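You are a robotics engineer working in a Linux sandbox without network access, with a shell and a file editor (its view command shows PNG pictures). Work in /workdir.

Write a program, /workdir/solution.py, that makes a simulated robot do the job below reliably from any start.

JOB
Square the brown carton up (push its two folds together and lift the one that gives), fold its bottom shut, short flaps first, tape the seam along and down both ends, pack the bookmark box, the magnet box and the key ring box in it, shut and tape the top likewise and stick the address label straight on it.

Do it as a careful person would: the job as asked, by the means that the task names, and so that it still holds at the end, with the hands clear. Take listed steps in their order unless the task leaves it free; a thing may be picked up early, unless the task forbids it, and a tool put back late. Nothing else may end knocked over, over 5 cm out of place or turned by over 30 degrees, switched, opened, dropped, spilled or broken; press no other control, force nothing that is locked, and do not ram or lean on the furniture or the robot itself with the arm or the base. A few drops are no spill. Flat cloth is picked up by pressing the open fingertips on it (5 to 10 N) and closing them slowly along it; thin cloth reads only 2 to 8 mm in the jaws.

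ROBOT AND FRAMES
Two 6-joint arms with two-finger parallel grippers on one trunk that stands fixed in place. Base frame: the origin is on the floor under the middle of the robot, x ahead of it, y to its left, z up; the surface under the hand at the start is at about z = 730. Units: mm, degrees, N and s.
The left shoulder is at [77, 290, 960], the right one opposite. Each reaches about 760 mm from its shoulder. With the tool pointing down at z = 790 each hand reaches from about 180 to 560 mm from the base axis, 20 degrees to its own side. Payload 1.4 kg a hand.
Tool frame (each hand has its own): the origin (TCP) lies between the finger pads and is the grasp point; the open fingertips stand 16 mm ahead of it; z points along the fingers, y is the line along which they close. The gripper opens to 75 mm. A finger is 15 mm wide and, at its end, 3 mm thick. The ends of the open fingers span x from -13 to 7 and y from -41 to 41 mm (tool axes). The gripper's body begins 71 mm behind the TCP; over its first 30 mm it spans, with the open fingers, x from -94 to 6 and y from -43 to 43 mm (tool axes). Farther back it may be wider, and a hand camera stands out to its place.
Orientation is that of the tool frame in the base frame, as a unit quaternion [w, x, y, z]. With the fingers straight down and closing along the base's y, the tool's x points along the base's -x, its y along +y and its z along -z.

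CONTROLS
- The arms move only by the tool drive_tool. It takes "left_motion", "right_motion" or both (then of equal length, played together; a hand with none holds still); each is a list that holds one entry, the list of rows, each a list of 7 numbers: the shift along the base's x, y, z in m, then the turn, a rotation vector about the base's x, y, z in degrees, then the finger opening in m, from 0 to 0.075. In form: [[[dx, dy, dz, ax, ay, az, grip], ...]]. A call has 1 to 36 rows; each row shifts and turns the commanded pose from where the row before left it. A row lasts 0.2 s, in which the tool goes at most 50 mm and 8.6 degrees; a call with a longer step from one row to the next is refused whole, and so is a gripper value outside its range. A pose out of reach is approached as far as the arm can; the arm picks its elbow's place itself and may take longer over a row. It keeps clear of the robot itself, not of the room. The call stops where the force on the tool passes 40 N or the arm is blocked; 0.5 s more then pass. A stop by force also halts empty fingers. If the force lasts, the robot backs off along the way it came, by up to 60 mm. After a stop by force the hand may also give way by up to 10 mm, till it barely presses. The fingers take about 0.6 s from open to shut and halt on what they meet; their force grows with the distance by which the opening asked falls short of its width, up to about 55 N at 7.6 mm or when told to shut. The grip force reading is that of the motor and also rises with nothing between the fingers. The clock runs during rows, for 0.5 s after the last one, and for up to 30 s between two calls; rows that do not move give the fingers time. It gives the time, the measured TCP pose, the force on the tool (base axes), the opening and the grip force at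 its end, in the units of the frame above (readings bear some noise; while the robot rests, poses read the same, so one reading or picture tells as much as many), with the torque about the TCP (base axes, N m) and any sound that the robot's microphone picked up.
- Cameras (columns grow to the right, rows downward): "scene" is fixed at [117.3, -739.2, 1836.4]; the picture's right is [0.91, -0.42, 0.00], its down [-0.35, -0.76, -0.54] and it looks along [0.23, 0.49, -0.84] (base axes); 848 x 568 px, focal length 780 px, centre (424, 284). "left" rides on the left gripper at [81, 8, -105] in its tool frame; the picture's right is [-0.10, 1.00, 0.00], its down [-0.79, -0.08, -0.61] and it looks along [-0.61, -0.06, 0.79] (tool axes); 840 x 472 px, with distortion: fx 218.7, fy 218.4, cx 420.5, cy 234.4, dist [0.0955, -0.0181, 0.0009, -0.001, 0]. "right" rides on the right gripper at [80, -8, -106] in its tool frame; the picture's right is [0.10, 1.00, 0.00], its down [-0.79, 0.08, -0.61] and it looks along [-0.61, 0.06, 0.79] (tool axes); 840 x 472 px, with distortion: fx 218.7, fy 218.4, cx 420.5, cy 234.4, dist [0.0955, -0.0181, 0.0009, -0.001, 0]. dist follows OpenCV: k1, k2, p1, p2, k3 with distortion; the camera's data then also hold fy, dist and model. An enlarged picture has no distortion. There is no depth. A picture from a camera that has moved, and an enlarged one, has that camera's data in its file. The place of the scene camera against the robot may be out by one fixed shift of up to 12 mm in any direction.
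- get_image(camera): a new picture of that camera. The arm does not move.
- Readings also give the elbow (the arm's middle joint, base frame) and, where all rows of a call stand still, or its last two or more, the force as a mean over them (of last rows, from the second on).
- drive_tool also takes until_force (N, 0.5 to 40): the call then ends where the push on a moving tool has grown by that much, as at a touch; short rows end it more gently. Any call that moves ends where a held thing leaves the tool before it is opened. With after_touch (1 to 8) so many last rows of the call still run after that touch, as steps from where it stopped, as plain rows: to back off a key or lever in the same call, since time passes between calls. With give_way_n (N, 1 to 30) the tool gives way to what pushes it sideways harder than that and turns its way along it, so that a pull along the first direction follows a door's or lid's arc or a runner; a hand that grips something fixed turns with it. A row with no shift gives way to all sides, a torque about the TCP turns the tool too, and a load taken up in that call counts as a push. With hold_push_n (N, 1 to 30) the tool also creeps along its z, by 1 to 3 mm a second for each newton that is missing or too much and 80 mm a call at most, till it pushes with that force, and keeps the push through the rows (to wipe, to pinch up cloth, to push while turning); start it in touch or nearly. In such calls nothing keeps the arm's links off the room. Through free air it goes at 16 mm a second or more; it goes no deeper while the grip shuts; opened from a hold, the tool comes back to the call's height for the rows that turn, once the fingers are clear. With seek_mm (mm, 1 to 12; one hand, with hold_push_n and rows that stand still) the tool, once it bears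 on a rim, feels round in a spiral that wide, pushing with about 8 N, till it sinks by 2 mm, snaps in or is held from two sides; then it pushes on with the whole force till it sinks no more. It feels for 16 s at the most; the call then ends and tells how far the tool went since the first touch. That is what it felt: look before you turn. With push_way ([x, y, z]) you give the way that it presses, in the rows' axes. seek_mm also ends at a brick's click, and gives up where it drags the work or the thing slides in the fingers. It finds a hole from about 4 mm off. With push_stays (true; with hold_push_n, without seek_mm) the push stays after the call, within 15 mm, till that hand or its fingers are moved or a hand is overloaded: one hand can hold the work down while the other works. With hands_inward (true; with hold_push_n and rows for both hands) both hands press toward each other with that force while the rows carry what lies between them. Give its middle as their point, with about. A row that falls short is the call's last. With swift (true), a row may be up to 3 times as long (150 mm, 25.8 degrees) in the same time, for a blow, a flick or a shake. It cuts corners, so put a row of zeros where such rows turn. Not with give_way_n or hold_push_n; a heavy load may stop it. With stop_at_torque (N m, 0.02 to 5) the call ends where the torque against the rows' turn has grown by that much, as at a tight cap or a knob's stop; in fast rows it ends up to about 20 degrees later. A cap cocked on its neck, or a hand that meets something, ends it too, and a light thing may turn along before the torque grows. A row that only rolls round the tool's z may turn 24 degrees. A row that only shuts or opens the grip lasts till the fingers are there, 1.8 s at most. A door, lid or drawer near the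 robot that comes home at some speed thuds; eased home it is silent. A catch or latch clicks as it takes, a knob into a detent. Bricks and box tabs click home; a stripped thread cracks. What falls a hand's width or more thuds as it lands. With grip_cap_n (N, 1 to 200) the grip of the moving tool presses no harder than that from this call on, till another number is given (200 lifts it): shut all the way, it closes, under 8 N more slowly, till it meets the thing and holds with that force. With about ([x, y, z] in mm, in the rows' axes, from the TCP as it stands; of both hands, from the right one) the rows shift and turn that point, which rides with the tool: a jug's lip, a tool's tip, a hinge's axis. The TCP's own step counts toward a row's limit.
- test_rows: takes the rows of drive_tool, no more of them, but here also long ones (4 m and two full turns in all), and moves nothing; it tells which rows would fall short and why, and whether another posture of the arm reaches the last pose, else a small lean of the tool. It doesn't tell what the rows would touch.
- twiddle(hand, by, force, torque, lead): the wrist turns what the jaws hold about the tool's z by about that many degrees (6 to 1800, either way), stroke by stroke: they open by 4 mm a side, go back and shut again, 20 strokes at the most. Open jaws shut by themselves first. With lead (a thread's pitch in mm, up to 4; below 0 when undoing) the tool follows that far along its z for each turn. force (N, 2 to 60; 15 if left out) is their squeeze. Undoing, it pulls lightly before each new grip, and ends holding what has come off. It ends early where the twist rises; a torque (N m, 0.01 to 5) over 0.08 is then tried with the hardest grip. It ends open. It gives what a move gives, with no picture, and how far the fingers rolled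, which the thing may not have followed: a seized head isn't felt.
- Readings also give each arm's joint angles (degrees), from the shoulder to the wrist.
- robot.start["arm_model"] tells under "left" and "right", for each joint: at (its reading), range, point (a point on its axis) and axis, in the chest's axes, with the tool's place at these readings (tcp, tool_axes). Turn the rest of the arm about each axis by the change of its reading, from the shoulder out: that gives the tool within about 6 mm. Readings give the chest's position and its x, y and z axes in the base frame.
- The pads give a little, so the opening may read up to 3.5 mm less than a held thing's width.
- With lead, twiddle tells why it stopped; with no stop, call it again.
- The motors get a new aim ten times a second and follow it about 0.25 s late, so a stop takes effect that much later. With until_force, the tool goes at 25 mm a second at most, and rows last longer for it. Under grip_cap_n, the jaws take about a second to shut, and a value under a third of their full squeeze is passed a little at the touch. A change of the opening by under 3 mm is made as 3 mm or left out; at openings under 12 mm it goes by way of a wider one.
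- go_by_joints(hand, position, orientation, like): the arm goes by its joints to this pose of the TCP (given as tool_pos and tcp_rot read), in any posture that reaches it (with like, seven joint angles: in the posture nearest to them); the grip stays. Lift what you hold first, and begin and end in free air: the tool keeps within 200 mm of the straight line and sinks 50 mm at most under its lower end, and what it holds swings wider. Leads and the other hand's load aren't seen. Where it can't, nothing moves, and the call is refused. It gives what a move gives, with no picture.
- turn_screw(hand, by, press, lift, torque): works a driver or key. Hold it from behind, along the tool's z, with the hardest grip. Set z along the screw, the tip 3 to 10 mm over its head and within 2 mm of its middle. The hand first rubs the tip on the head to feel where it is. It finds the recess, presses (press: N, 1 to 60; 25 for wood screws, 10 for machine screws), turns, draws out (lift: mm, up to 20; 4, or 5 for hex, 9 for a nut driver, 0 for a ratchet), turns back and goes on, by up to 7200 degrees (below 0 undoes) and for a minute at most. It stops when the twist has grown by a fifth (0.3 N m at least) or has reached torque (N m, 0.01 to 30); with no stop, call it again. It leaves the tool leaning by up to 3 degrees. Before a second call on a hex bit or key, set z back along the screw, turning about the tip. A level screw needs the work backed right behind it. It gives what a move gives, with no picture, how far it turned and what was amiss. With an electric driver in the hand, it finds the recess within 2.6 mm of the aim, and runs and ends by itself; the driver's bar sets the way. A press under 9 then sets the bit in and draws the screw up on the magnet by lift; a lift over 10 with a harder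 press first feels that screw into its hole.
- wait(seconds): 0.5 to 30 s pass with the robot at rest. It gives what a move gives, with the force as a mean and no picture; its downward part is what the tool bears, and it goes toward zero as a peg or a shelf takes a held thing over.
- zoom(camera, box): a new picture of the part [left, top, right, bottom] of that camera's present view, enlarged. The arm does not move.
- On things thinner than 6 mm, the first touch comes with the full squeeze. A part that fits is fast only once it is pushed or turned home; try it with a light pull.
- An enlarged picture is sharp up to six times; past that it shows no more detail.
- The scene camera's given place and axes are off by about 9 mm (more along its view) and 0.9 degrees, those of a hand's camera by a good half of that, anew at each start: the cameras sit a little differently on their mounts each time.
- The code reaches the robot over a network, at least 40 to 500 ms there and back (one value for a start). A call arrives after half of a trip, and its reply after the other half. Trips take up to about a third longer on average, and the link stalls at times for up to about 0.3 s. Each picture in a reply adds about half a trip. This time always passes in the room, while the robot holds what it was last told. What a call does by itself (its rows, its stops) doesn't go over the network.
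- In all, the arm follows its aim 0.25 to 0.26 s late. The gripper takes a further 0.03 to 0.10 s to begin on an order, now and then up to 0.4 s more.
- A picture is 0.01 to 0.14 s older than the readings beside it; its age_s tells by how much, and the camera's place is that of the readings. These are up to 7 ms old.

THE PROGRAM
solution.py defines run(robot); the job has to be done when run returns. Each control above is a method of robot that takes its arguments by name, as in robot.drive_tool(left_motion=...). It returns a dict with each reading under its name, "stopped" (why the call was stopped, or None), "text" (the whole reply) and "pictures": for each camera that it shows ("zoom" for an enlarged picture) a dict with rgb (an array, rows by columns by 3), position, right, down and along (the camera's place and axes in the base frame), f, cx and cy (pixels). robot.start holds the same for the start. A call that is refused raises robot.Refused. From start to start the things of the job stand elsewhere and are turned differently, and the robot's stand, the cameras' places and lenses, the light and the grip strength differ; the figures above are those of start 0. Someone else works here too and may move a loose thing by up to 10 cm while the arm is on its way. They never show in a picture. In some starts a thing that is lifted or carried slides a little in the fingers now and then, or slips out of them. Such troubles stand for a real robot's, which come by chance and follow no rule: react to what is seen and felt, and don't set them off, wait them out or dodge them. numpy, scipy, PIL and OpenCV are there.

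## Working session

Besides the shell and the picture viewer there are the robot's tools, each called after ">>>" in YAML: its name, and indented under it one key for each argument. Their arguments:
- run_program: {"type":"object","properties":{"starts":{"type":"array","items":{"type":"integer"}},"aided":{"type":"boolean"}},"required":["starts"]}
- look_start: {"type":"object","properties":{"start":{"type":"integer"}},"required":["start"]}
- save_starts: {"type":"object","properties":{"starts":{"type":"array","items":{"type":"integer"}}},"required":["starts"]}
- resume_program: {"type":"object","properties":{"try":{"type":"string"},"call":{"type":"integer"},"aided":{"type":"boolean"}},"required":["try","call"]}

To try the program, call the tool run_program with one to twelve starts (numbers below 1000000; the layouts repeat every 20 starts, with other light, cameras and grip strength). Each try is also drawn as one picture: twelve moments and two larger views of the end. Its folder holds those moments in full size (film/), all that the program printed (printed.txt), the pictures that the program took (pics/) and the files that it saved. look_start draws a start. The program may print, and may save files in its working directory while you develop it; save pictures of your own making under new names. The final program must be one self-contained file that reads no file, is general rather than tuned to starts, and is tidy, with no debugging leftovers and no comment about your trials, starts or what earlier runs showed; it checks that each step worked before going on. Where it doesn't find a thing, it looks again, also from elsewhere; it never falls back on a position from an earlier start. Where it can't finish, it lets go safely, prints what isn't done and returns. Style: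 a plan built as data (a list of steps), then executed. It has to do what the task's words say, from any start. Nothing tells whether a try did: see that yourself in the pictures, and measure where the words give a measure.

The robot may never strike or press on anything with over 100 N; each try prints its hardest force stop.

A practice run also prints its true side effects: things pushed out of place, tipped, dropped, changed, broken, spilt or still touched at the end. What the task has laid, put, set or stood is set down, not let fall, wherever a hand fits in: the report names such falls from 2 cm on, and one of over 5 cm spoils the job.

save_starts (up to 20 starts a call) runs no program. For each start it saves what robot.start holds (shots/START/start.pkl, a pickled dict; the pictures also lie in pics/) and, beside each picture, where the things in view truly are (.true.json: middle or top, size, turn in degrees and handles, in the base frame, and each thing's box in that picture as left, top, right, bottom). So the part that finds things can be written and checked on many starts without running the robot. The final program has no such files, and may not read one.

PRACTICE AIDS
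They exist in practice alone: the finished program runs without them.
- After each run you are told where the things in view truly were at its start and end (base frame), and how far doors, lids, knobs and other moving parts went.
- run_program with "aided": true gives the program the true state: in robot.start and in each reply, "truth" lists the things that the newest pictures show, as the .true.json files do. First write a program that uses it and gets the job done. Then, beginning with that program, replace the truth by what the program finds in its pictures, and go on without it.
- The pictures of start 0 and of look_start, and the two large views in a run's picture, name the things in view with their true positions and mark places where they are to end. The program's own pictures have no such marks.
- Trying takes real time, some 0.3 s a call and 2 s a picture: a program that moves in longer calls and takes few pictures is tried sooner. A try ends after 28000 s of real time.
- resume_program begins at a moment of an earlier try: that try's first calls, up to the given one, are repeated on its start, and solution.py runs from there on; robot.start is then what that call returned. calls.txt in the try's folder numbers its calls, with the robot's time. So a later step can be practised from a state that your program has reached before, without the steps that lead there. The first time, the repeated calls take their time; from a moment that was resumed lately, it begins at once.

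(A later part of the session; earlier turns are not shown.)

```bash
cd /workdir/dev; for s in 7 11 15; do cat $(ls ../runs/070_start$s/pics/*_left.json | sed -n 3p); echo; done; python3 - <<'E'
from PIL import Image
im=Image.new('RGB',(1700,1200))
for s in range(20):
  for k,h in enumerate(('left','right')):
    a=Image.open(f'/workdir/shots/{s}/pics/000_{h}.png').crop((210,170,630,472)).resize((210,151)); i=2*s+k; im.paste(a.point(lambda v:255*(v/255)**.6),(i%8*212,i//8*153))
im.crop((0,0,1700,765)).save('/workdir/w/a.png')
E
```

```text
{"position": [271.7, 236.7, 947.7], "right": [-0.0154, 0.9987, -0.0479], "down": [0.6925, 0.0452, 0.72], "along": [0.7212, -0.0222, -0.6923], "f": 218.7, "cx": 420.5, "cy": 234.4, "fy": 218.4, "dist": [0.0955, -0.0181, 0.0009, -0.001, 0], "model": "radial", "age_s": 0.022}
{"position": [271.4, 237.3, 947.6], "right": [-0.0117, 0.9987, -0.0498], "down": [0.6932, 0.044, 0.7194], "along": [0.7206, -0.026, -0.6928], "f": 218.7, "cx": 420.5, "cy": 234.4, "fy": 218.4, "dist": [0.0955, -0.0181, 0.0009, -0.001, 0], "model": "radial", "age_s": 0.093}
{"position": [271.4, 236.9, 947.9], "right": [-0.0119, 0.9987, -0.0502], "down": [0.6916, 0.0445, 0.7209], "along": [0.7222, -0.0262, -0.6912], "f": 218.7, "cx": 420.5, "cy": 234.4, "fy": 218.4, "dist": [0.0955, -0.0181, 0.0009, -0.001, 0], "model": "radial", "age_s": 0.113}
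```

View /workdir/w/a.png

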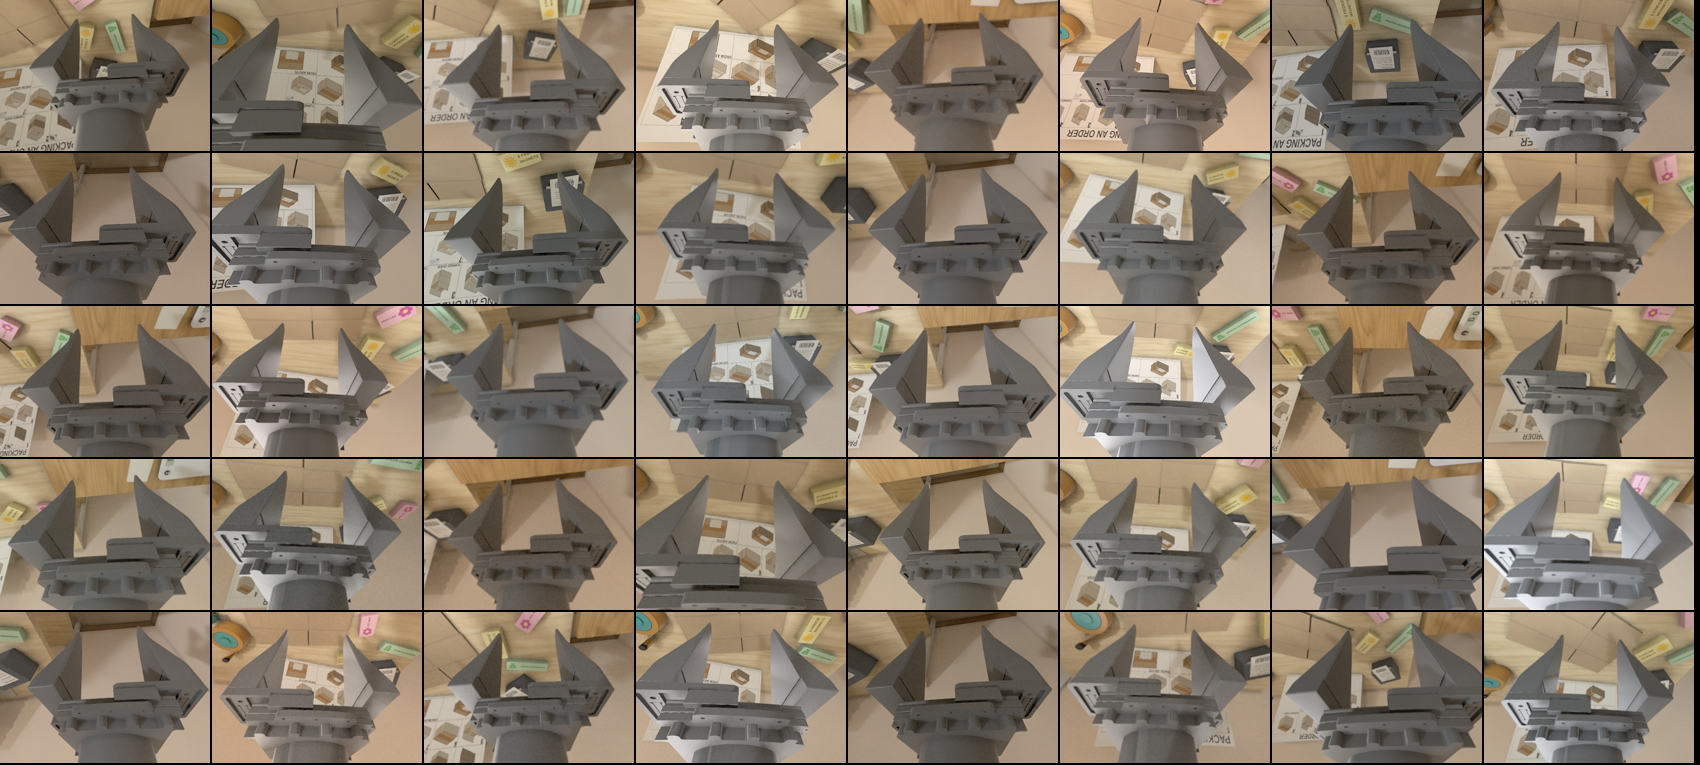

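```bash
cd /workdir/dev; cat > ba.py <<'E'
from u import *
import pickle,sys,time
def axes(c): return np.column_stack([c['right'],c['down'],c['along']])
def ortho3(M):
    U,_,W=np.linalg.svd(M); return U@W
def to_px(c,d):
    z=np.maximum(d[...,2],1e-3); x,y=d[...,0]/z,d[...,1]/z
    if 'dist' in c:
        k1,k2,p1,p2,_=c['dist']; r2=x*x+y*y; r=np.minimum(r2,4.5); k=1+k1*r+k2*r*r
        x,y=x*k+2*p1*x*y+p2*(r+2*x*x),y*k+p1*(r+2*y*y)+2*p2*x*y
    return np.stack([c['cx']+c['f']*x,c['cy']+c.get('fy',c['f'])*y],-1)
HANDMASK=np.ones((472,840),'u1'); cv2.fillPoly(HANDMASK,[np.array([(330,185),(520,185),(690,330),(690,472),(150,472),(150,330)])],0)
cv2.fillPoly(HANDMASK,[np.array([(392,180),(452,180),(458,285),(385,285)])],1)
SIFT=cv2.SIFT_create(contrastThreshold=.02)
LEAF=unit([cs(20)[0],0,-cs(20)[1]])
def features(c,kind):
    M=ortho3(axes(c)); p=c['position']
    if kind==0: o=np.array([850.,450,730]); ex=np.array([0,-1.,0]); ey=np.array([-1.,0,0]); W,Hh=1150,700
    else: ex=np.array([0,-1.,0]); ey=np.cross(LEAF,ex); o=np.array([640.,250,730])-ey*380; W,Hh=900,440
    u,v=np.meshgrid(np.arange(W,dtype='f4'),np.arange(Hh,dtype='f4'))
    P=o+u[...,None]*ex+v[...,None]*ey; d=(P-p)@M; uv=to_px(c,d).astype('f4')
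    n=np.cross(ex,ey); dist=np.linalg.norm(d,axis=-1); ok=(d[...,2]>.42*dist)&(abs((o-p)@n)>.3*dist)
    g=cv2.cvtColor(c['rgb'],cv2.COLOR_RGB2GRAY); im=cv2.remap(g,uv[...,0],uv[...,1],cv2.INTER_CUBIC,borderMode=cv2.BORDER_REPLICATE)
    m=cv2.remap(HANDMASK if 'dist' in c else np.ones(g.shape,'u1'),uv[...,0],uv[...,1],cv2.INTER_NEAREST)*ok
    m=cv2.erode(m.astype('u1'),np.ones((9,9)))
    f=np.log(im.astype('f4')+8); f=np.clip(128+130*(f-cv2.GaussianBlur(f,(0,0),25)),0,255).astype('u1')
    K=SIFT.detect(f,m); K={(round(k.pt[0],1),round(k.pt[1],1)):k for k in K if 2.4<k.size<24}; K=sorted(K.values(),key=lambda k:-k.response)[:900]
    if len(K)<8: return None
    for k in K: k.angle=0
    K,D=SIFT.compute(f,K); xy=np.array([k.pt for k in K]); D=np.sqrt(D/D.sum(1,keepdims=True))
    d=(o+(xy[:,:1]-.25)*ex+(xy[:,1:]-.25)*ey-p)@M
    return xy,D,d/np.linalg.norm(d,axis=1,keepdims=True),f*m
def match(A,B):
    S=A[1]@B[1].T; j=S.argmax(1); i=np.arange(len(j)); best=S[i,j].copy(); mutual=S.argmax(0)[j]==i
    S[i,j]=0; ok=mutual&((1-best)<.72*(1-S.max(1)))&(np.linalg.norm(A[0]-B[0][j],axis=1)<140)
    return i[ok],j[ok]
def load(run):
    fs=sorted(glob.glob(f'/workdir/runs/{run}/pics/*.png')); D=pickle.load(open(f'/workdir/runs/{run}/cal.pkl','rb'))
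    hs=[f for f in fs if not os.path.basename(f).startswith('000') and ('left' in f or 'right' in f)]
    C=[pic(f) for f in hs]
    for c,d in zip(C,D): c.update(d); c['q']=np.array(d['r'][d['h']+'_joint angles'])[[0,1,3,4,5,6]]
    return C,[pic(f) for f in fs if 'zoom' in f]
if __name__=='__main__':
    run=sys.argv[1]; C,Z=load(run); t=time.time()
    F=[[features(c,k) for k in(0,1)] for c in C+Z]; print(time.time()-t,[[len(x[0]) if x else 0 for x in f] for f in F[:12]])
    M=[]
    for a in range(len(F)):
        for b in range(a):
            for k in(0,1):
                if F[a][k] is None or F[b][k] is None or b>=len(C): continue
                i,j=match(F[a][k],F[b][k])
                if len(i)<8: continue
                if k: _,ok=cv2.findHomography(F[a][k][0][i],F[b][k][0][j],cv2.RANSAC,2.); ok=ok.ravel()>0; i,j=i[ok],j[ok]
                if len(i)>=8+4*k: M.append((a,b,k,F[a][k][2][i],F[b][k][2][j]))
    print(time.time()-t,len(M),[sum(len(m[3]) for m in M if m[2]==k) for k in(0,1)])
    pickle.dump(M,open(f'/tmp/m_{run}.pkl','wb'))
    save(np.vstack([np.hstack([cv2.resize(F[i][k][3],(575,350 if k==0 else 281)) if F[i][k] else np.zeros((350 if k==0 else 281,575),'u1') for i in(1,34,len(C)+4)]) for k in(0,1)])[...,None].repeat(3,2))
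E
python3 ba.py 070_start7
```

```text
32.67682123184204 [[153, 0], [207, 232], [225, 340], [222, 361], [285, 0], [425, 188], [341, 523], [501, 579], [416, 548], [151, 204], [288, 77], [332, 184]]
34.38482666015625 1192 [22783, 8364]
```

View /workdir/w/a.png

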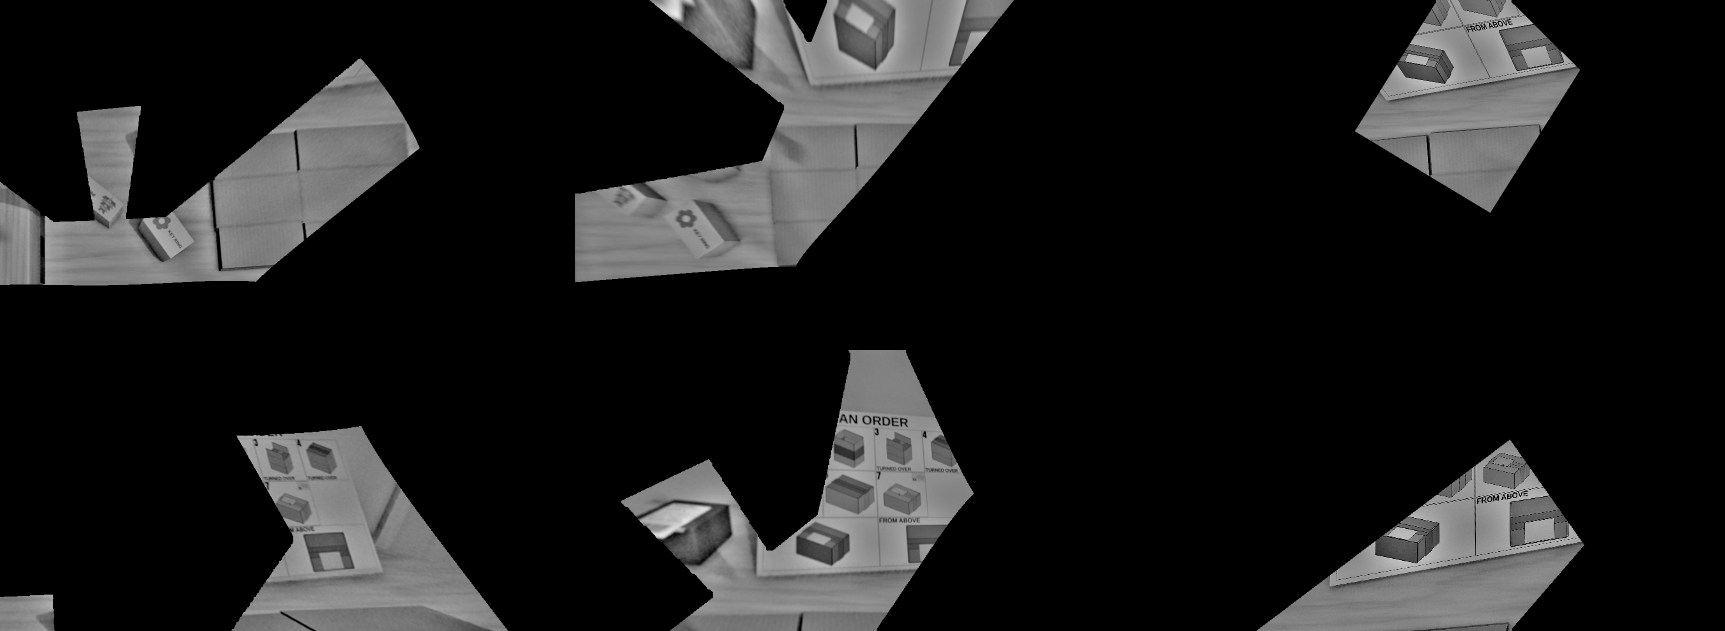

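```bash
cd /workdir/dev; (python3 ba.py 070_start11 & python3 ba.py 070_start15; wait) | grep -v '\[\['; cat > ba2.py <<'E'
from ba import *
import scipy.sparse as sp
def skewrot(w): return Rot.from_rotvec(w).as_matrix()
def resid(ca,a,cb,b,kind,leaf):
    t=cb-ca; na,nb=np.cross(t,a),np.cross(t,b)
    e=(na*b).sum(1)/np.sqrt((na*na).sum(1)+(nb*nb).sum(1)+1e-9)*1.41
    n=np.where(kind[:,None]==1,unit(LEAF+[0,leaf[0],leaf[1]]),[0,0,1.]); d0=np.where(kind==1,leaf[2],730)
    X=ca+a*((d0-(n*ca).sum(1))/(n*a).sum(1))[:,None]; v=X-cb; v/=np.linalg.norm(v,axis=1,keepdims=True)
    al=np.cross(nb,b); al/=np.linalg.norm(al,axis=1,keepdims=True)
    return np.stack([e,((v-b)*al).sum(1)],1)*218
def solve(run,table=True,fscale=False):
    C,Z=load(run); M=pickle.load(open(f'/tmp/m_{run}.pkl','rb')); N=len(C)+1
    A=np.concatenate([[min(m[0],N-1)]*len(m[3]) for m in M]); B=np.concatenate([[m[1]]*len(m[3]) for m in M]); kind=np.concatenate([[m[2]]*len(m[3]) for m in M])
    a=np.vstack([m[3] for m in M]); b=np.vstack([m[4] for m in M])
    P0=np.array([c['position'] for c in C+Z[:1]]); R0=np.array([ortho3(axes(c)) for c in C+Z[:1]])
    x=np.zeros((N,6)); leaf=np.array([0,0,LEAF@[640,0,730]])
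    def res(x,leaf,da=0,db=0):
        xa,xb=x+da,x+db
        Ra=skewrot(xa[:,3:]/200)@R0; Rb=skewrot(xb[:,3:]/200)@R0
        return resid((P0+xa[:,:3])[A],np.einsum('nij,nj->ni',Ra[A],a),(P0+xb[:,:3])[B],np.einsum('nij,nj->ni',Rb[B],b),kind,leaf)
    for it,s in enumerate([10,10,6,6,4,3,2,2,1.5,1.5,1,1,.7,.7,.5,.5,.5,.5,.4,.4,.4,.4]):
        r=res(x,leaf); Ja=[(res(x,leaf,da=e*1e-3)-r)/1e-3 for e in np.eye(6)]; Jb=[(res(x,leaf,db=e*1e-3)-r)/1e-3 for e in np.eye(6)]
        Jl=[(res(x,leaf+e*k)-r)/k for e,k in zip(np.eye(3),(1e-5,1e-5,1e-3))]
        w0=1/(1+(r[:,0]/s)**2)**2; w1=w0/(1+(r[:,1]/s/(4 if it<6 else 1))**2)**2*np.where(kind==1,it>=2,table and it>=10); w=np.sqrt(np.stack([w0,w1],1))
        vals=np.stack(Ja+Jb+Jl,-1)*w[...,None]; cols=np.hstack([A[:,None]*6+np.arange(6),B[:,None]*6+np.arange(6),np.tile(6*N+np.arange(3),(len(A),1))])
        J=sp.csr_matrix((vals.ravel(),(np.repeat(np.arange(2*len(A)),15),np.repeat(cols,2,0).ravel())),shape=(2*len(A),6*N+3))
        pr=np.r_[np.full(6*N,(max(s,1)/10)**2),1e-3,1e-3,1e-6]; Hm=(J.T@J).toarray()+np.diag(pr)
        d=-np.linalg.solve(Hm,J.T@(r*w).ravel()+pr*np.r_[x.ravel(),0,0,0]); x+=d[:-3].reshape(N,6); leaf+=d[-3:]
    inl=abs(r[:,0])<1; print(run,'inl',inl.mean().round(2),'med',np.median(abs(r[inl]),0)*100,'leaf',unit(LEAF+[0,leaf[0],leaf[1]])*100,leaf[2],'scene',x[-1],'on table',(inl&(kind==0)&(abs(r[:,1])<1)).sum(),'on leaf',(inl&(kind==1)&(abs(r[:,1])<1)).sum())
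    sd=np.sqrt(np.diag(np.linalg.inv(Hm)))[:-3].reshape(N,6)
    for i,c in enumerate(C): c['P']=P0[i]+x[i,:3]; c['R']=skewrot(x[i,3:]/200)@R0[i]; c['x']=x[i]; c['n']=(inl&((A==i)|(B==i))).sum(); c['H']=Hm[6*i:6*i+6,6*i:6*i+6]; del c['rgb']
    pickle.dump(C,open(f'/tmp/c_{run}.pkl','wb')); return C
if __name__=='__main__':
    for s in(7,11,15):
        C=solve(f'070_start{s}')
        if s==7:
            for c in C[:8]+C[30:38]: print(c['q'],c['n'],c['x'][:3],c['x'][3:]/200*57.3,np.sqrt(np.diag(np.linalg.inv(c['H']))))
E
time python3 ba2.py
```

```text
38.86921548843384 1235 [28369, 7044]
41.468138456344604 1350 [29134, 7777]
070_start7 inl 0.8 med [ 15.4 275.3] leaf [ 85.5  14.2 -49.9] 182.15115126115737 scene [ -2.8  -8.4 -20.4   2.3   0.3  -4.1] on table 2289 on leaf 8150
[  0.6  18.8 117.1  35.1 108.   82.7] 253 [ 1.2 -2.6  1.1] [ 0.8 -0.2 -1. ] [0.5 0.6 0.8 0.9 0.5 0.4]
[  9.3  16.3 114.8  40.3  88.7  16.2] 1355 [-2.   0.5  0.9] [ 0.5 -0.8 -0.6] [0.3 0.3 0.4 0.2 0.3 0.1]
[ 60.1  39.7  80.8  32.5 120.2 -63.4] 1433 [ 1.7  2.7 -3.8] [ 1.4  0.5 -1.1] [0.4 0.5 0.7 0.2 0.3 0.2]
[ 45.6  23.9  92.2  31.2  94.1 -60.3] 1583 [ 1.2  3.4 -3. ] [ 1.1  0.1 -1.1] [0.4 0.3 0.5 0.2 0.2 0.2]
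[ 22.3   0.8 120.2  50.7  99.4 -28.9] 607 [-1.   0.8  1.3] [ 0.1 -0.1 -1.1] [0.9 1.1 1.1 0.6 0.7 0.4]
[ 23.4   7.8 106.2  61.1  98.9  65.9] 1371 [-0.2 -1.1 -0.9] [ 0.9 -0.7 -0.8] [0.3 0.5 0.5 0.2 0.3 0.1]
[-13.1  20.1 112.5  11.3  53.2  36. ] 1451 [-1.4 -1.4  1.5] [ 0.8 -0.9 -0.2] [0.3 0.3 0.5 0.2 0.3 0.1]
[ 7.2 23.  95.9 29.8 71.7 51.3] 2770 [-1.5 -1.7 -0.3] [ 1.1 -0.9 -0.6] [0.2 0.2 0.3 0.1 0.2 0.1]
[  22.2   -1.4  159.4  -24.7   81.5 -103.9] 55 [ 4.2 -4.4 -3. ] [-2.5  0.9  0.3] [2.4 2.5 3.  1.6 1.4 1. ]
[-3.8 15.7 92.3 71.  87.3 12.8] 913 [-3.7  3.7  5.6] [-0.4  2.2  1.4] [0.8 1.  1.1 0.5 0.4 0.2]
[ 17.2 -11.5 148.4  20.8  85.1 -85.8] 242 [ 5.  -6.8 -2.5] [-1.5  1.4  1. ] [1.4 1.8 1.5 0.8 0.6 0.8]
[ 50.8  30.7  93.7  23.   89.1 -77.6] 849 [10.3 -6.9  0.6] [-3.5  0.1  0.9] [1.  0.6 0.8 0.6 0.6 0.5]
[ 33.3  23.   93.6  31.2 104.4 -12.6] 1699 [-3.7 -6.4 -1.2] [-3.   1.4  0.7] [0.3 0.4 0.4 0.2 0.2 0.1]
[-15.   44.2  72.2  56.8  42.9   4.6] 460 [-5.2  2.1 -2.3] [-0.1  1.4  0.7] [0.7 0.9 1.3 0.5 0.7 0.4]
[ 41.6  40.5  62.7  47.3 101.7 -62.9] 258 [ 4.  -7.9 -0.4] [-2.9  0.8  1. ] [1.8 1.5 1.  0.9 0.9 0.5]
[ 36.4  54.7  39.7  68.2 105.   10.7] 2149 [-4.7 -4.5  0.6] [-2.9  1.4  1.3] [0.2 0.3 0.3 0.1 0.2 0.1]
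070_start11 inl 0.8 med [ 15.1 642.5] leaf [ 86.6  -0.2 -49.9] 307.50964924858334 scene [ 4.2  5.9 -7.8  2.   5.3 -0.3] on table 2239 on leaf 7242
070_start15 inl 0.84 med [ 13.1 802.4] leaf [ 86.5  -0.5 -50.2] 313.5537874688617 scene [-10.1 -10.9   2.1   1.5   0.6  -2.7] on table 2298 on leaf 6892
real	0m16.958s
user	0m16.993s
sys	0m0.251s
```

```bash
cd /workdir/dev; cat > ba3.py <<'E'
from ba import *
from scipy.optimize import least_squares
np.set_printoptions(precision=2)
def chain(h,q):
    s=1 if h=='right' else -1; A=[];P=[]
    R=Rz(s*q[0]); A.append(s*R[:,2]); P.append(BASE[h]); p=BASE[h]+R@[20,0,0]; A.append(R[:,1]); P.append(p)
    R=R@Ry(q[1]); p=p+R@[0,0,264]; A.append(R[:,1]); P.append(p)
    R=R@Ry(q[2]-90); p=p+R@[245,0,60]; A.append(R[:,1]); P.append(p)
    R=R@Ry(q[3]); p=p+R@[74,0,0]; A.append(-s*R[:,2]); P.append(p)
    R=R@Rz(-s*(q[4]-90)); A.append(s*R[:,0]); P.append(p); R=R@Rx(s*q[5]); p=p+R@[166.3,0,-44]
    return np.array(A),np.array(P),p,R@T0
def grav(h,q):
    A,P,p,R=chain(h,q)
    m=[(1.3,(P[1]+P[2])/2,2),(.9,(P[2]+P[3])/2,3),(.45,(P[3]+P[4])/2,4),(.4,P[4],5),(.7,p+R@[-36,0,-95],6)]
    return np.array([sum(A[j]@np.cross((c-P[j])/1000,[0,0,-9.81*w]) for w,c,k in m if k>j) for j in range(6)])
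def fit(run,use,show=False):
    C=[c for c in pickle.load(open(f'/tmp/c_{run}.pkl','rb')) if c['n']>350]
    for c in C:
        h=c['h']; p,R=fk(h,c['q']); r=c['r']; pr,Rr=np.array(r[h+'_tool_pos']),quat2R(r[h+'_tcp_rot'])
        c['mp']=Rr.T@(c['position']-pr); c['mR']=Rr.T@ortho3(axes(c)); c['g']=grav(h,c['q']); c['dir']=np.tanh((c['cmd']-c['q0'])/2)
        c['W']=np.linalg.cholesky(np.linalg.inv(np.linalg.inv(c['H'])+.1*np.eye(6))).T
    def res(x,raw=False):
        o=[]; G=rv(x[3:6]/10)
        for c in C:
            t=x[7:].reshape(2,6,6)[int(c['h']=='right')]
            q=c['q']+t[0]+('g' in use)*t[2]*c['g']+('s' in use)*t[3]*np.tanh(c['g']/.05)+('d' in use)*t[4]*c['dir']
            p,R=fk(c['h'],q); p=p+('b' in use)*t[5,:3]
            if 'b' in use: B=rv([t[5,3],t[5,4],0]); p=BASE[c['h']]+B@(p-BASE[c['h']]); R=B@R
            P=p+R@(c['mp']+t[1,:3]); M=R@c['mR']@rv(t[1,3:]); O=np.array([400,0,800]); P=G@(P-O)*(1+x[6]/1000)+O+x[:3]; M=G@M
            e=np.r_[c['P']-P,Rot.from_matrix(c['R']@M.T).as_rotvec()*200]; o.append(e if raw else c['W']@e)
        if raw: return np.array(o)
        return np.r_[np.ravel(o),x[:7]/20,(x[7:].reshape(2,6,6)/np.array([[3]*6,[10,10,10,1,1,1],[2]*6,[1]*6,[1]*6,[5,5,5,1,1,1]])).ravel()]
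    S=least_squares(res,np.zeros(79),loss='soft_l1',max_nfev=15); e=res(S.x,True)
    print(run,use,len(C),'cost %.0f'%S.cost,'rms',np.sqrt((e**2).mean(0))*[1,1,1,.2865,.2865,.2865],'gauge',S.x[:7])
    if show:
        for k in(0,1):
            for n,t in zip(('off','cam','g','s','d','b'),S.x[7:].reshape(2,6,6)[k]):
                if n in('off','cam') or n in use: print('   ','LR'[k],n,t)
    return C,e
if __name__=='__main__':
    for s in(7,11,15):
        for use in sys.argv[1:]: fit(f'070_start{s}',use,use==sys.argv[-1])
E
time python3 ba3.py - g gs gd gsdb
```

```text
070_start7 - 43 cost 147 rms [0.88 0.88 0.82 0.21 0.17 0.16] gauge [  8.36   8.38   3.91   5.72 -10.32   7.56  -3.44]
070_start7 g 43 cost 375 rms [2.54 2.37 1.61 0.39 0.19 0.22] gauge [ 2.48  0.99  0.65  1.99 -1.36 -0.45 -0.45]
070_start7 gs 43 cost 432 rms [3.02 2.63 1.84 0.41 0.22 0.2 ] gauge [ 1.47  0.6   0.41  0.88 -0.66 -0.4  -0.2 ]
070_start7 gd 43 cost 126 rms [0.8  1.14 0.89 0.16 0.15 0.14] gauge [ 6.56  5.16  2.34  5.41 -7.92  3.46 -1.33]
070_start7 gsdb 43 cost 97 rms [0.65 0.74 0.85 0.13 0.11 0.12] gauge [ 3.58  2.46 -0.21  0.21  0.48  1.51 -0.5 ]
    L off [ 0.18  0.21  0.18 -0.01 -0.23 -0.03]
    L cam [ 2.71 -0.56 -0.26 -0.6  -0.71  0.48]
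    L g [0.   0.03 0.01 0.34 0.52 0.05]
    L s [-0.    0.12  0.09 -0.23  0.06  0.04]
    L d [-0.03 -0.04  0.01  0.   -0.09 -0.05]
    L b [-1.04 -0.41  0.55  0.57 -0.97  0.  ]
    R off [-0.1   0.88 -0.19  1.63  0.91 -0.71]
    R cam [ 7.93 -0.34 -4.09  0.02  0.24 -0.59]
    R g [-0.    0.03  0.12  0.34  0.32 -0.07]
    R s [ 0.    0.37 -0.06  0.07  0.18 -0.16]
    R d [-0.02 -0.06 -0.06 -0.03 -0.1  -0.07]
    R b [ 4.49  2.77 -0.87  0.47 -1.24  0.  ]
070_start11 - 55 cost 228 rms [0.71 1.01 1.02 0.21 0.18 0.15] gauge [  4.03 -16.34   0.05   4.39  -8.05 -31.92 -13.76]
070_start11 g 55 cost 746 rms [2.37 3.67 2.86 0.28 0.28 0.19] gauge [  2.82  -1.65   0.28   3.11  -2.3  -10.15  -2.1 ]
070_start11 gs 55 cost 334 rms [1.17 1.63 1.42 0.2  0.2  0.14] gauge [  5.13  -8.56   0.42   5.85  -7.1  -21.48  -8.09]
070_start11 gd 55 cost 917 rms [2.79 4.18 2.84 0.33 0.43 0.22] gauge [ 1.11 -0.77  0.1   1.14 -0.84 -4.79 -0.82]
070_start11 gsdb 55 cost 327 rms [1.35 1.24 1.21 0.2  0.24 0.14] gauge [ 2.64 -2.52 -1.27  1.22 -0.24 -8.78 -5.19]
    L off [-1.29  0.68 -0.64  2.74 -3.03  1.31]
    L cam [ 1.09 -1.02 -2.05 -0.27 -0.42  0.31]
    L g [-0.   -0.09  0.36 -0.06  0.73  0.03]
    L s [ 0.    0.37 -0.27  0.46  0.2  -0.08]
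    L d [-0.07  0.16 -0.02 -0.03 -0.13 -0.07]
    L b [11.16 -2.46 -0.38  0.61 -0.8  -0.  ]
    R off [ 0.28 -0.73  1.03 -3.59 -0.48 -3.24]
    R cam [ 1.01 -1.22 -6.54 -0.2   0.04 -0.75]
    R g [ 0.    0.09 -0.04  0.52  0.99 -0.01]
    R s [ 0.   -0.41  0.65  0.23  0.01  0.17]
    R d [-0.04 -0.12 -0.1   0.03 -0.07 -0.01]
    R b [-8.54 -0.02 -0.88  0.36 -0.77  0.  ]
070_start15 - 46 cost 181 rms [0.72 1.11 0.78 0.18 0.17 0.14] gauge [-2.69 19.45 -0.09  4.27 -3.42 18.27 23.42]
070_start15 g 46 cost 139 rms [0.74 0.95 0.69 0.12 0.13 0.14] gauge [-1.48 19.33 -0.22  4.22 -3.76 18.39 23.42]
070_start15 gs 46 cost 814 rms [3.85 5.2  2.67 0.29 0.36 0.17] gauge [-0.07  1.15  0.08 -0.38 -0.18  0.46  0.19]
070_start15 gd 46 cost 680 rms [2.98 4.97 2.29 0.24 0.31 0.16] gauge [-0.6   2.44 -0.05 -0.13 -0.37  1.04  0.43]
070_start15 gsdb 46 cost 345 rms [1.82 3.01 1.15 0.15 0.22 0.13] gauge [-1.52  3.86 -0.21 -1.38 -0.57  2.01  2.53]
    L off [ 0.55 -0.91  1.19 -1.82 -0.82  1.6 ]
    L cam [-3.21 -1.54  0.79 -0.18 -0.61  0.86]
    L g [-0.    0.1  -0.4   0.31 -0.18 -0.01]
    L s [ 0.   -0.74  1.03 -1.15  0.12 -0.12]
    L d [ 0.01 -0.06 -0.03  0.05 -0.05 -0.04]
    L b [-4.99  3.05 -0.55  0.92  0.12 -0.  ]
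    R off [-0.97  0.89  0.15  2.34 -0.42 -0.64]
    R cam [-5.97 -0.52  2.45 -0.34 -0.73  0.76]
    R g [ 0.   -0.02 -0.2   0.51 -0.86 -0.01]
    R s [ 0.    0.7   0.14 -0.11  0.2   0.06]
    R d [ 0.04  0.08  0.14  0.03 -0.04 -0.08]
    R b [ 3.47  0.79  0.31  0.25 -0.25  0.  ]
real	1m20.689s
user	1m39.206s
sys	0m0.163s
```

```bash
cd /workdir/dev; sed -i "s/loss='soft_l1',max_nfev=15/method='lm'/" ba3.py; time python3 ba3.py - g gs gsdb gsd
```

```text
070_start7 - 43 cost 234 rms [0.89 0.87 0.81 0.21 0.18 0.16] gauge [  8.4    8.65   4.06   5.78 -10.62   7.8   -3.45]
070_start7 g 43 cost 164 rms [0.75 0.76 0.82 0.14 0.14 0.14] gauge [  8.34   8.87   6.83   5.45 -12.13   7.97  -3.67]
070_start7 gs 43 cost 161 rms [0.75 0.77 0.81 0.13 0.14 0.14] gauge [  8.34   8.84   6.93   5.48 -12.2    7.88  -3.56]
070_start7 gsdb 43 cost 101 rms [0.49 0.61 0.74 0.12 0.11 0.12] gauge [ 7.83  7.96  2.17  6.99 -8.99  5.8  -0.54]
070_start7 gsd 43 cost 125 rms [0.71 0.71 0.82 0.14 0.13 0.12] gauge [  7.64   8.58   5.92   5.57 -10.97   7.57  -3.26]
    L off [ 0.84  0.87  0.12 -0.12 -0.26 -0.56]
    L cam [ 3.22 -1.75  0.34 -0.6  -0.34  0.01]
    L g [ 0.    0.01 -0.01  0.43  0.85  0.24]
    L s [ 0.    0.1   0.01 -0.21  0.05  0.06]
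    L d [-0.03 -0.03  0.01  0.01 -0.09 -0.05]
    R off [-0.61  1.25 -0.22  2.15  0.95 -0.92]
    R cam [ 8.09  0.41 -5.79 -0.1   0.05 -0.42]
    R g [ 0.    0.03  0.    0.42  0.27 -0.29]
    R s [ 0.    0.14 -0.02  0.01  0.06 -0.11]
    R d [-0.04 -0.01  0.04 -0.02 -0.11 -0.08]
070_start11 - 55 cost 365 rms [0.68 0.97 1.05 0.2  0.18 0.15] gauge [  3.25 -15.59  -0.65   4.33  -7.52 -30.75 -13.75]
070_start11 g 55 cost 249 rms [0.63 0.85 0.94 0.13 0.14 0.14] gauge [  4.13 -15.06   0.4    4.61  -8.26 -30.13 -12.78]
070_start11 gs 55 cost 243 rms [0.62 0.86 0.93 0.13 0.14 0.14] gauge [  4.09 -15.11   0.33   4.64  -8.19 -30.25 -12.73]
070_start11 gsdb 55 cost 169 rms [0.61 0.79 0.84 0.11 0.12 0.12] gauge [  3.18 -12.83  -1.31   1.75  -5.89 -25.15 -13.06]
070_start11 gsd 55 cost 197 rms [0.65 0.82 0.94 0.12 0.13 0.12] gauge [  3.72 -15.17  -0.51   4.69  -7.48 -30.28 -12.13]
    L off [-3.57  0.41 -0.46  3.37 -3.08  0.47]
    L cam [ 2.   -2.91 -4.03 -0.37  0.15 -0.07]
    L g [0.   0.03 0.15 0.21 1.07 0.27]
    L s [ 0.    0.05 -0.05  0.19  0.06  0.01]
    L d [-0.04 -0.07 -0.02 -0.05 -0.09 -0.08]
    R off [ 2.23 -0.22  0.35 -2.78 -0.53 -3.56]
    R cam [  1.61  -0.79 -11.39  -0.16  -0.07  -0.64]
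    R g [ 0.    0.06 -0.04  0.23 -0.16 -0.54]
    R s [ 0.   -0.02  0.04 -0.    0.11  0.12]
    R d [-0.04 -0.07 -0.02 -0.02 -0.05 -0.05]
070_start15 - 46 cost 273 rms [0.74 1.   0.75 0.18 0.17 0.14] gauge [-2.29 19.27  0.16  4.46 -3.63 18.52 22.14]
070_start15 g 46 cost 202 rms [0.72 0.84 0.65 0.13 0.13 0.14] gauge [-1.29 19.32 -0.7   4.2  -3.87 18.6  23.19]
070_start15 gs 46 cost 189 rms [0.69 0.84 0.65 0.13 0.13 0.13] gauge [-1.27 19.32 -0.66  4.3  -4.01 18.51 23.43]
070_start15 gsdb 46 cost 91 rms [0.51 0.7  0.56 0.12 0.1  0.12] gauge [-2.56 16.98  0.82  5.96 -2.55 14.85 20.68]
070_start15 gsd 46 cost 152 rms [0.67 0.79 0.63 0.12 0.12 0.12] gauge [-1.83 19.26 -1.33  4.19 -3.05 18.36 24.02]
    L off [ 2.08 -0.46 -0.43 -2.04 -0.7   0.44]
    L cam [-4.93 -4.18  8.13 -0.26  0.01  0.08]
    L g [ 0.    0.07 -0.04  0.27  0.1  -0.11]
    L s [ 0.   -0.05 -0.05 -0.39  0.09  0.1 ]
    L d [-0.07 -0.07 -0.03 -0.01 -0.08 -0.02]
    R off [-2.49 -0.   -0.5   2.84 -0.17  0.28]
    R cam [-7.7  -0.86  5.36 -0.45 -0.25  0.06]
    R g [ 0.    0.04  0.12  0.18 -0.3  -0.19]
    R s [ 0.   -0.   -0.06  0.08  0.09  0.11]
    R d [-0.01  0.01  0.02 -0.01 -0.11 -0.06]
real	0m40.542s
user	0m40.453s
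sys	0m0.079s
```

```bash
cd /workdir/dev; cat > ba4.py <<'E'
from ba3 import *
for s in(7,11,15):
    D=pickle.load(open(f'/workdir/runs/070_start{s}/cal.pkl','rb'))
    for h in('left','right'):
        C=[c for c in D if c['h']==h]; q=np.array([np.array(c['r'][h+'_joint angles'])[[0,1,3,4,5,6]] for c in C]); e=q-np.array([c['cmd'] for c in C])
        g=np.array([grav(h,x) for x in q]); d=np.tanh(np.array([c['cmd']-c['q0'] for c in C])/2); o=[]
        for j in range(6):
            A=np.c_[np.ones(len(C)),g[:,j]-g[:,j].mean(),d[:,j]]; x=np.linalg.solve(A.T@A+np.diag([0,.01,0]),A.T@e[:,j]); o.append([*x,(e[:,j]-A@x).std()])
        o=np.array(o).T; pe=np.array([fk(h,a)[0]-fk(h,c['cmd'])[0] for a,c in zip(q,C)])
        print(s,h[0],'mean',o[0],'g',o[1],'dir',o[2],'res',o[3],'pos',pe.mean(0),pe.std(0))
print(g.mean(0),g.std(0))
E
python3 ba4.py; python3 - <<'E'
from PIL import Image
import glob
im=Image.new('RGB',(1680,800))
for i,s in enumerate((7,11,15)):
  for k,h in enumerate(('left','right')):
    import numpy as np
    A=np.array([np.array(Image.open(f).convert('RGB')) for f in sorted(glob.glob(f'/workdir/runs/070_start{s}/pics/*{h}.png'))[1:30:3]])
    a=Image.fromarray(np.median(A,0).astype('u1')).crop((315,180,525,330)).resize((560,400),Image.BICUBIC); im.paste(a.point(lambda v:255*(v/255)**.7),(i*560,k*400))
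im.save('/workdir/w/a.png')
E
```

```text
7 l mean [ 0.11 -0.15  0.06  0.13  0.03  0.12] g [ 0.   -0.02  0.28 -0.37  0.44  1.11] dir [-0.04 -0.18 -0.08 -0.35 -0.21 -0.37] res [0.13 0.17 0.28 0.34 0.15 0.2 ] pos [-0.74 -0.57  0.47] [1.25 1.16 1.41]
7 r mean [ 0.06  0.08 -0.03  0.03 -0.03  0.06] g [ 0.   -0.02 -0.12 -0.06 -0.31  2.2 ] dir [-0.04 -0.15 -0.09 -0.15 -0.32 -0.27] res [0.13 0.23 0.32 0.33 0.13 0.17] pos [-0.28  0.41 -0.49] [1.2  0.87 1.2 ]
11 l mean [-0.02 -0.16  0.07 -0.   -0.02  0.02] g [ 0.   -0.    0.2  -0.3   0.83 -0.59] dir [-0.03 -0.17 -0.18 -0.25 -0.2  -0.3 ] res [0.1  0.16 0.2  0.24 0.11 0.16] pos [-0.08  0.12  0.48] [0.83 0.73 1.04]
11 r mean [-0.   -0.05  0.15 -0.08 -0.09  0.06] g [ 0.   -0.    0.11 -0.11  0.06  1.5 ] dir [-0.03 -0.14 -0.09 -0.14 -0.29 -0.39] res [0.13 0.18 0.31 0.27 0.15 0.13] pos [-0.49 -0.04 -0.61] [0.77 0.76 0.95]
15 l mean [ 0.01 -0.15  0.17  0.01 -0.04 -0.02] g [ 0.   -0.06 -0.02 -0.03  0.29  0.47] dir [-0.01 -0.13 -0.12 -0.28 -0.24 -0.22] res [0.17 0.19 0.33 0.32 0.14 0.19] pos [-0.73  0.16  0.11] [1.32 1.12 1.18]
15 r mean [ 0.04 -0.03  0.11 -0.01  0.    0.06] g [ 0.    0.01 -0.15  0.36  0.27  3.03] dir [-0.03 -0.24 -0.15 -0.19 -0.3  -0.28] res [0.17 0.21 0.33 0.23 0.17 0.18] pos [-0.62  0.2  -0.74] [0.84 1.26 1.26]
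[ 0.    7.42  5.    0.41 -0.   -0.  ] [0.   2.87 0.38 0.3  0.14 0.02]
```

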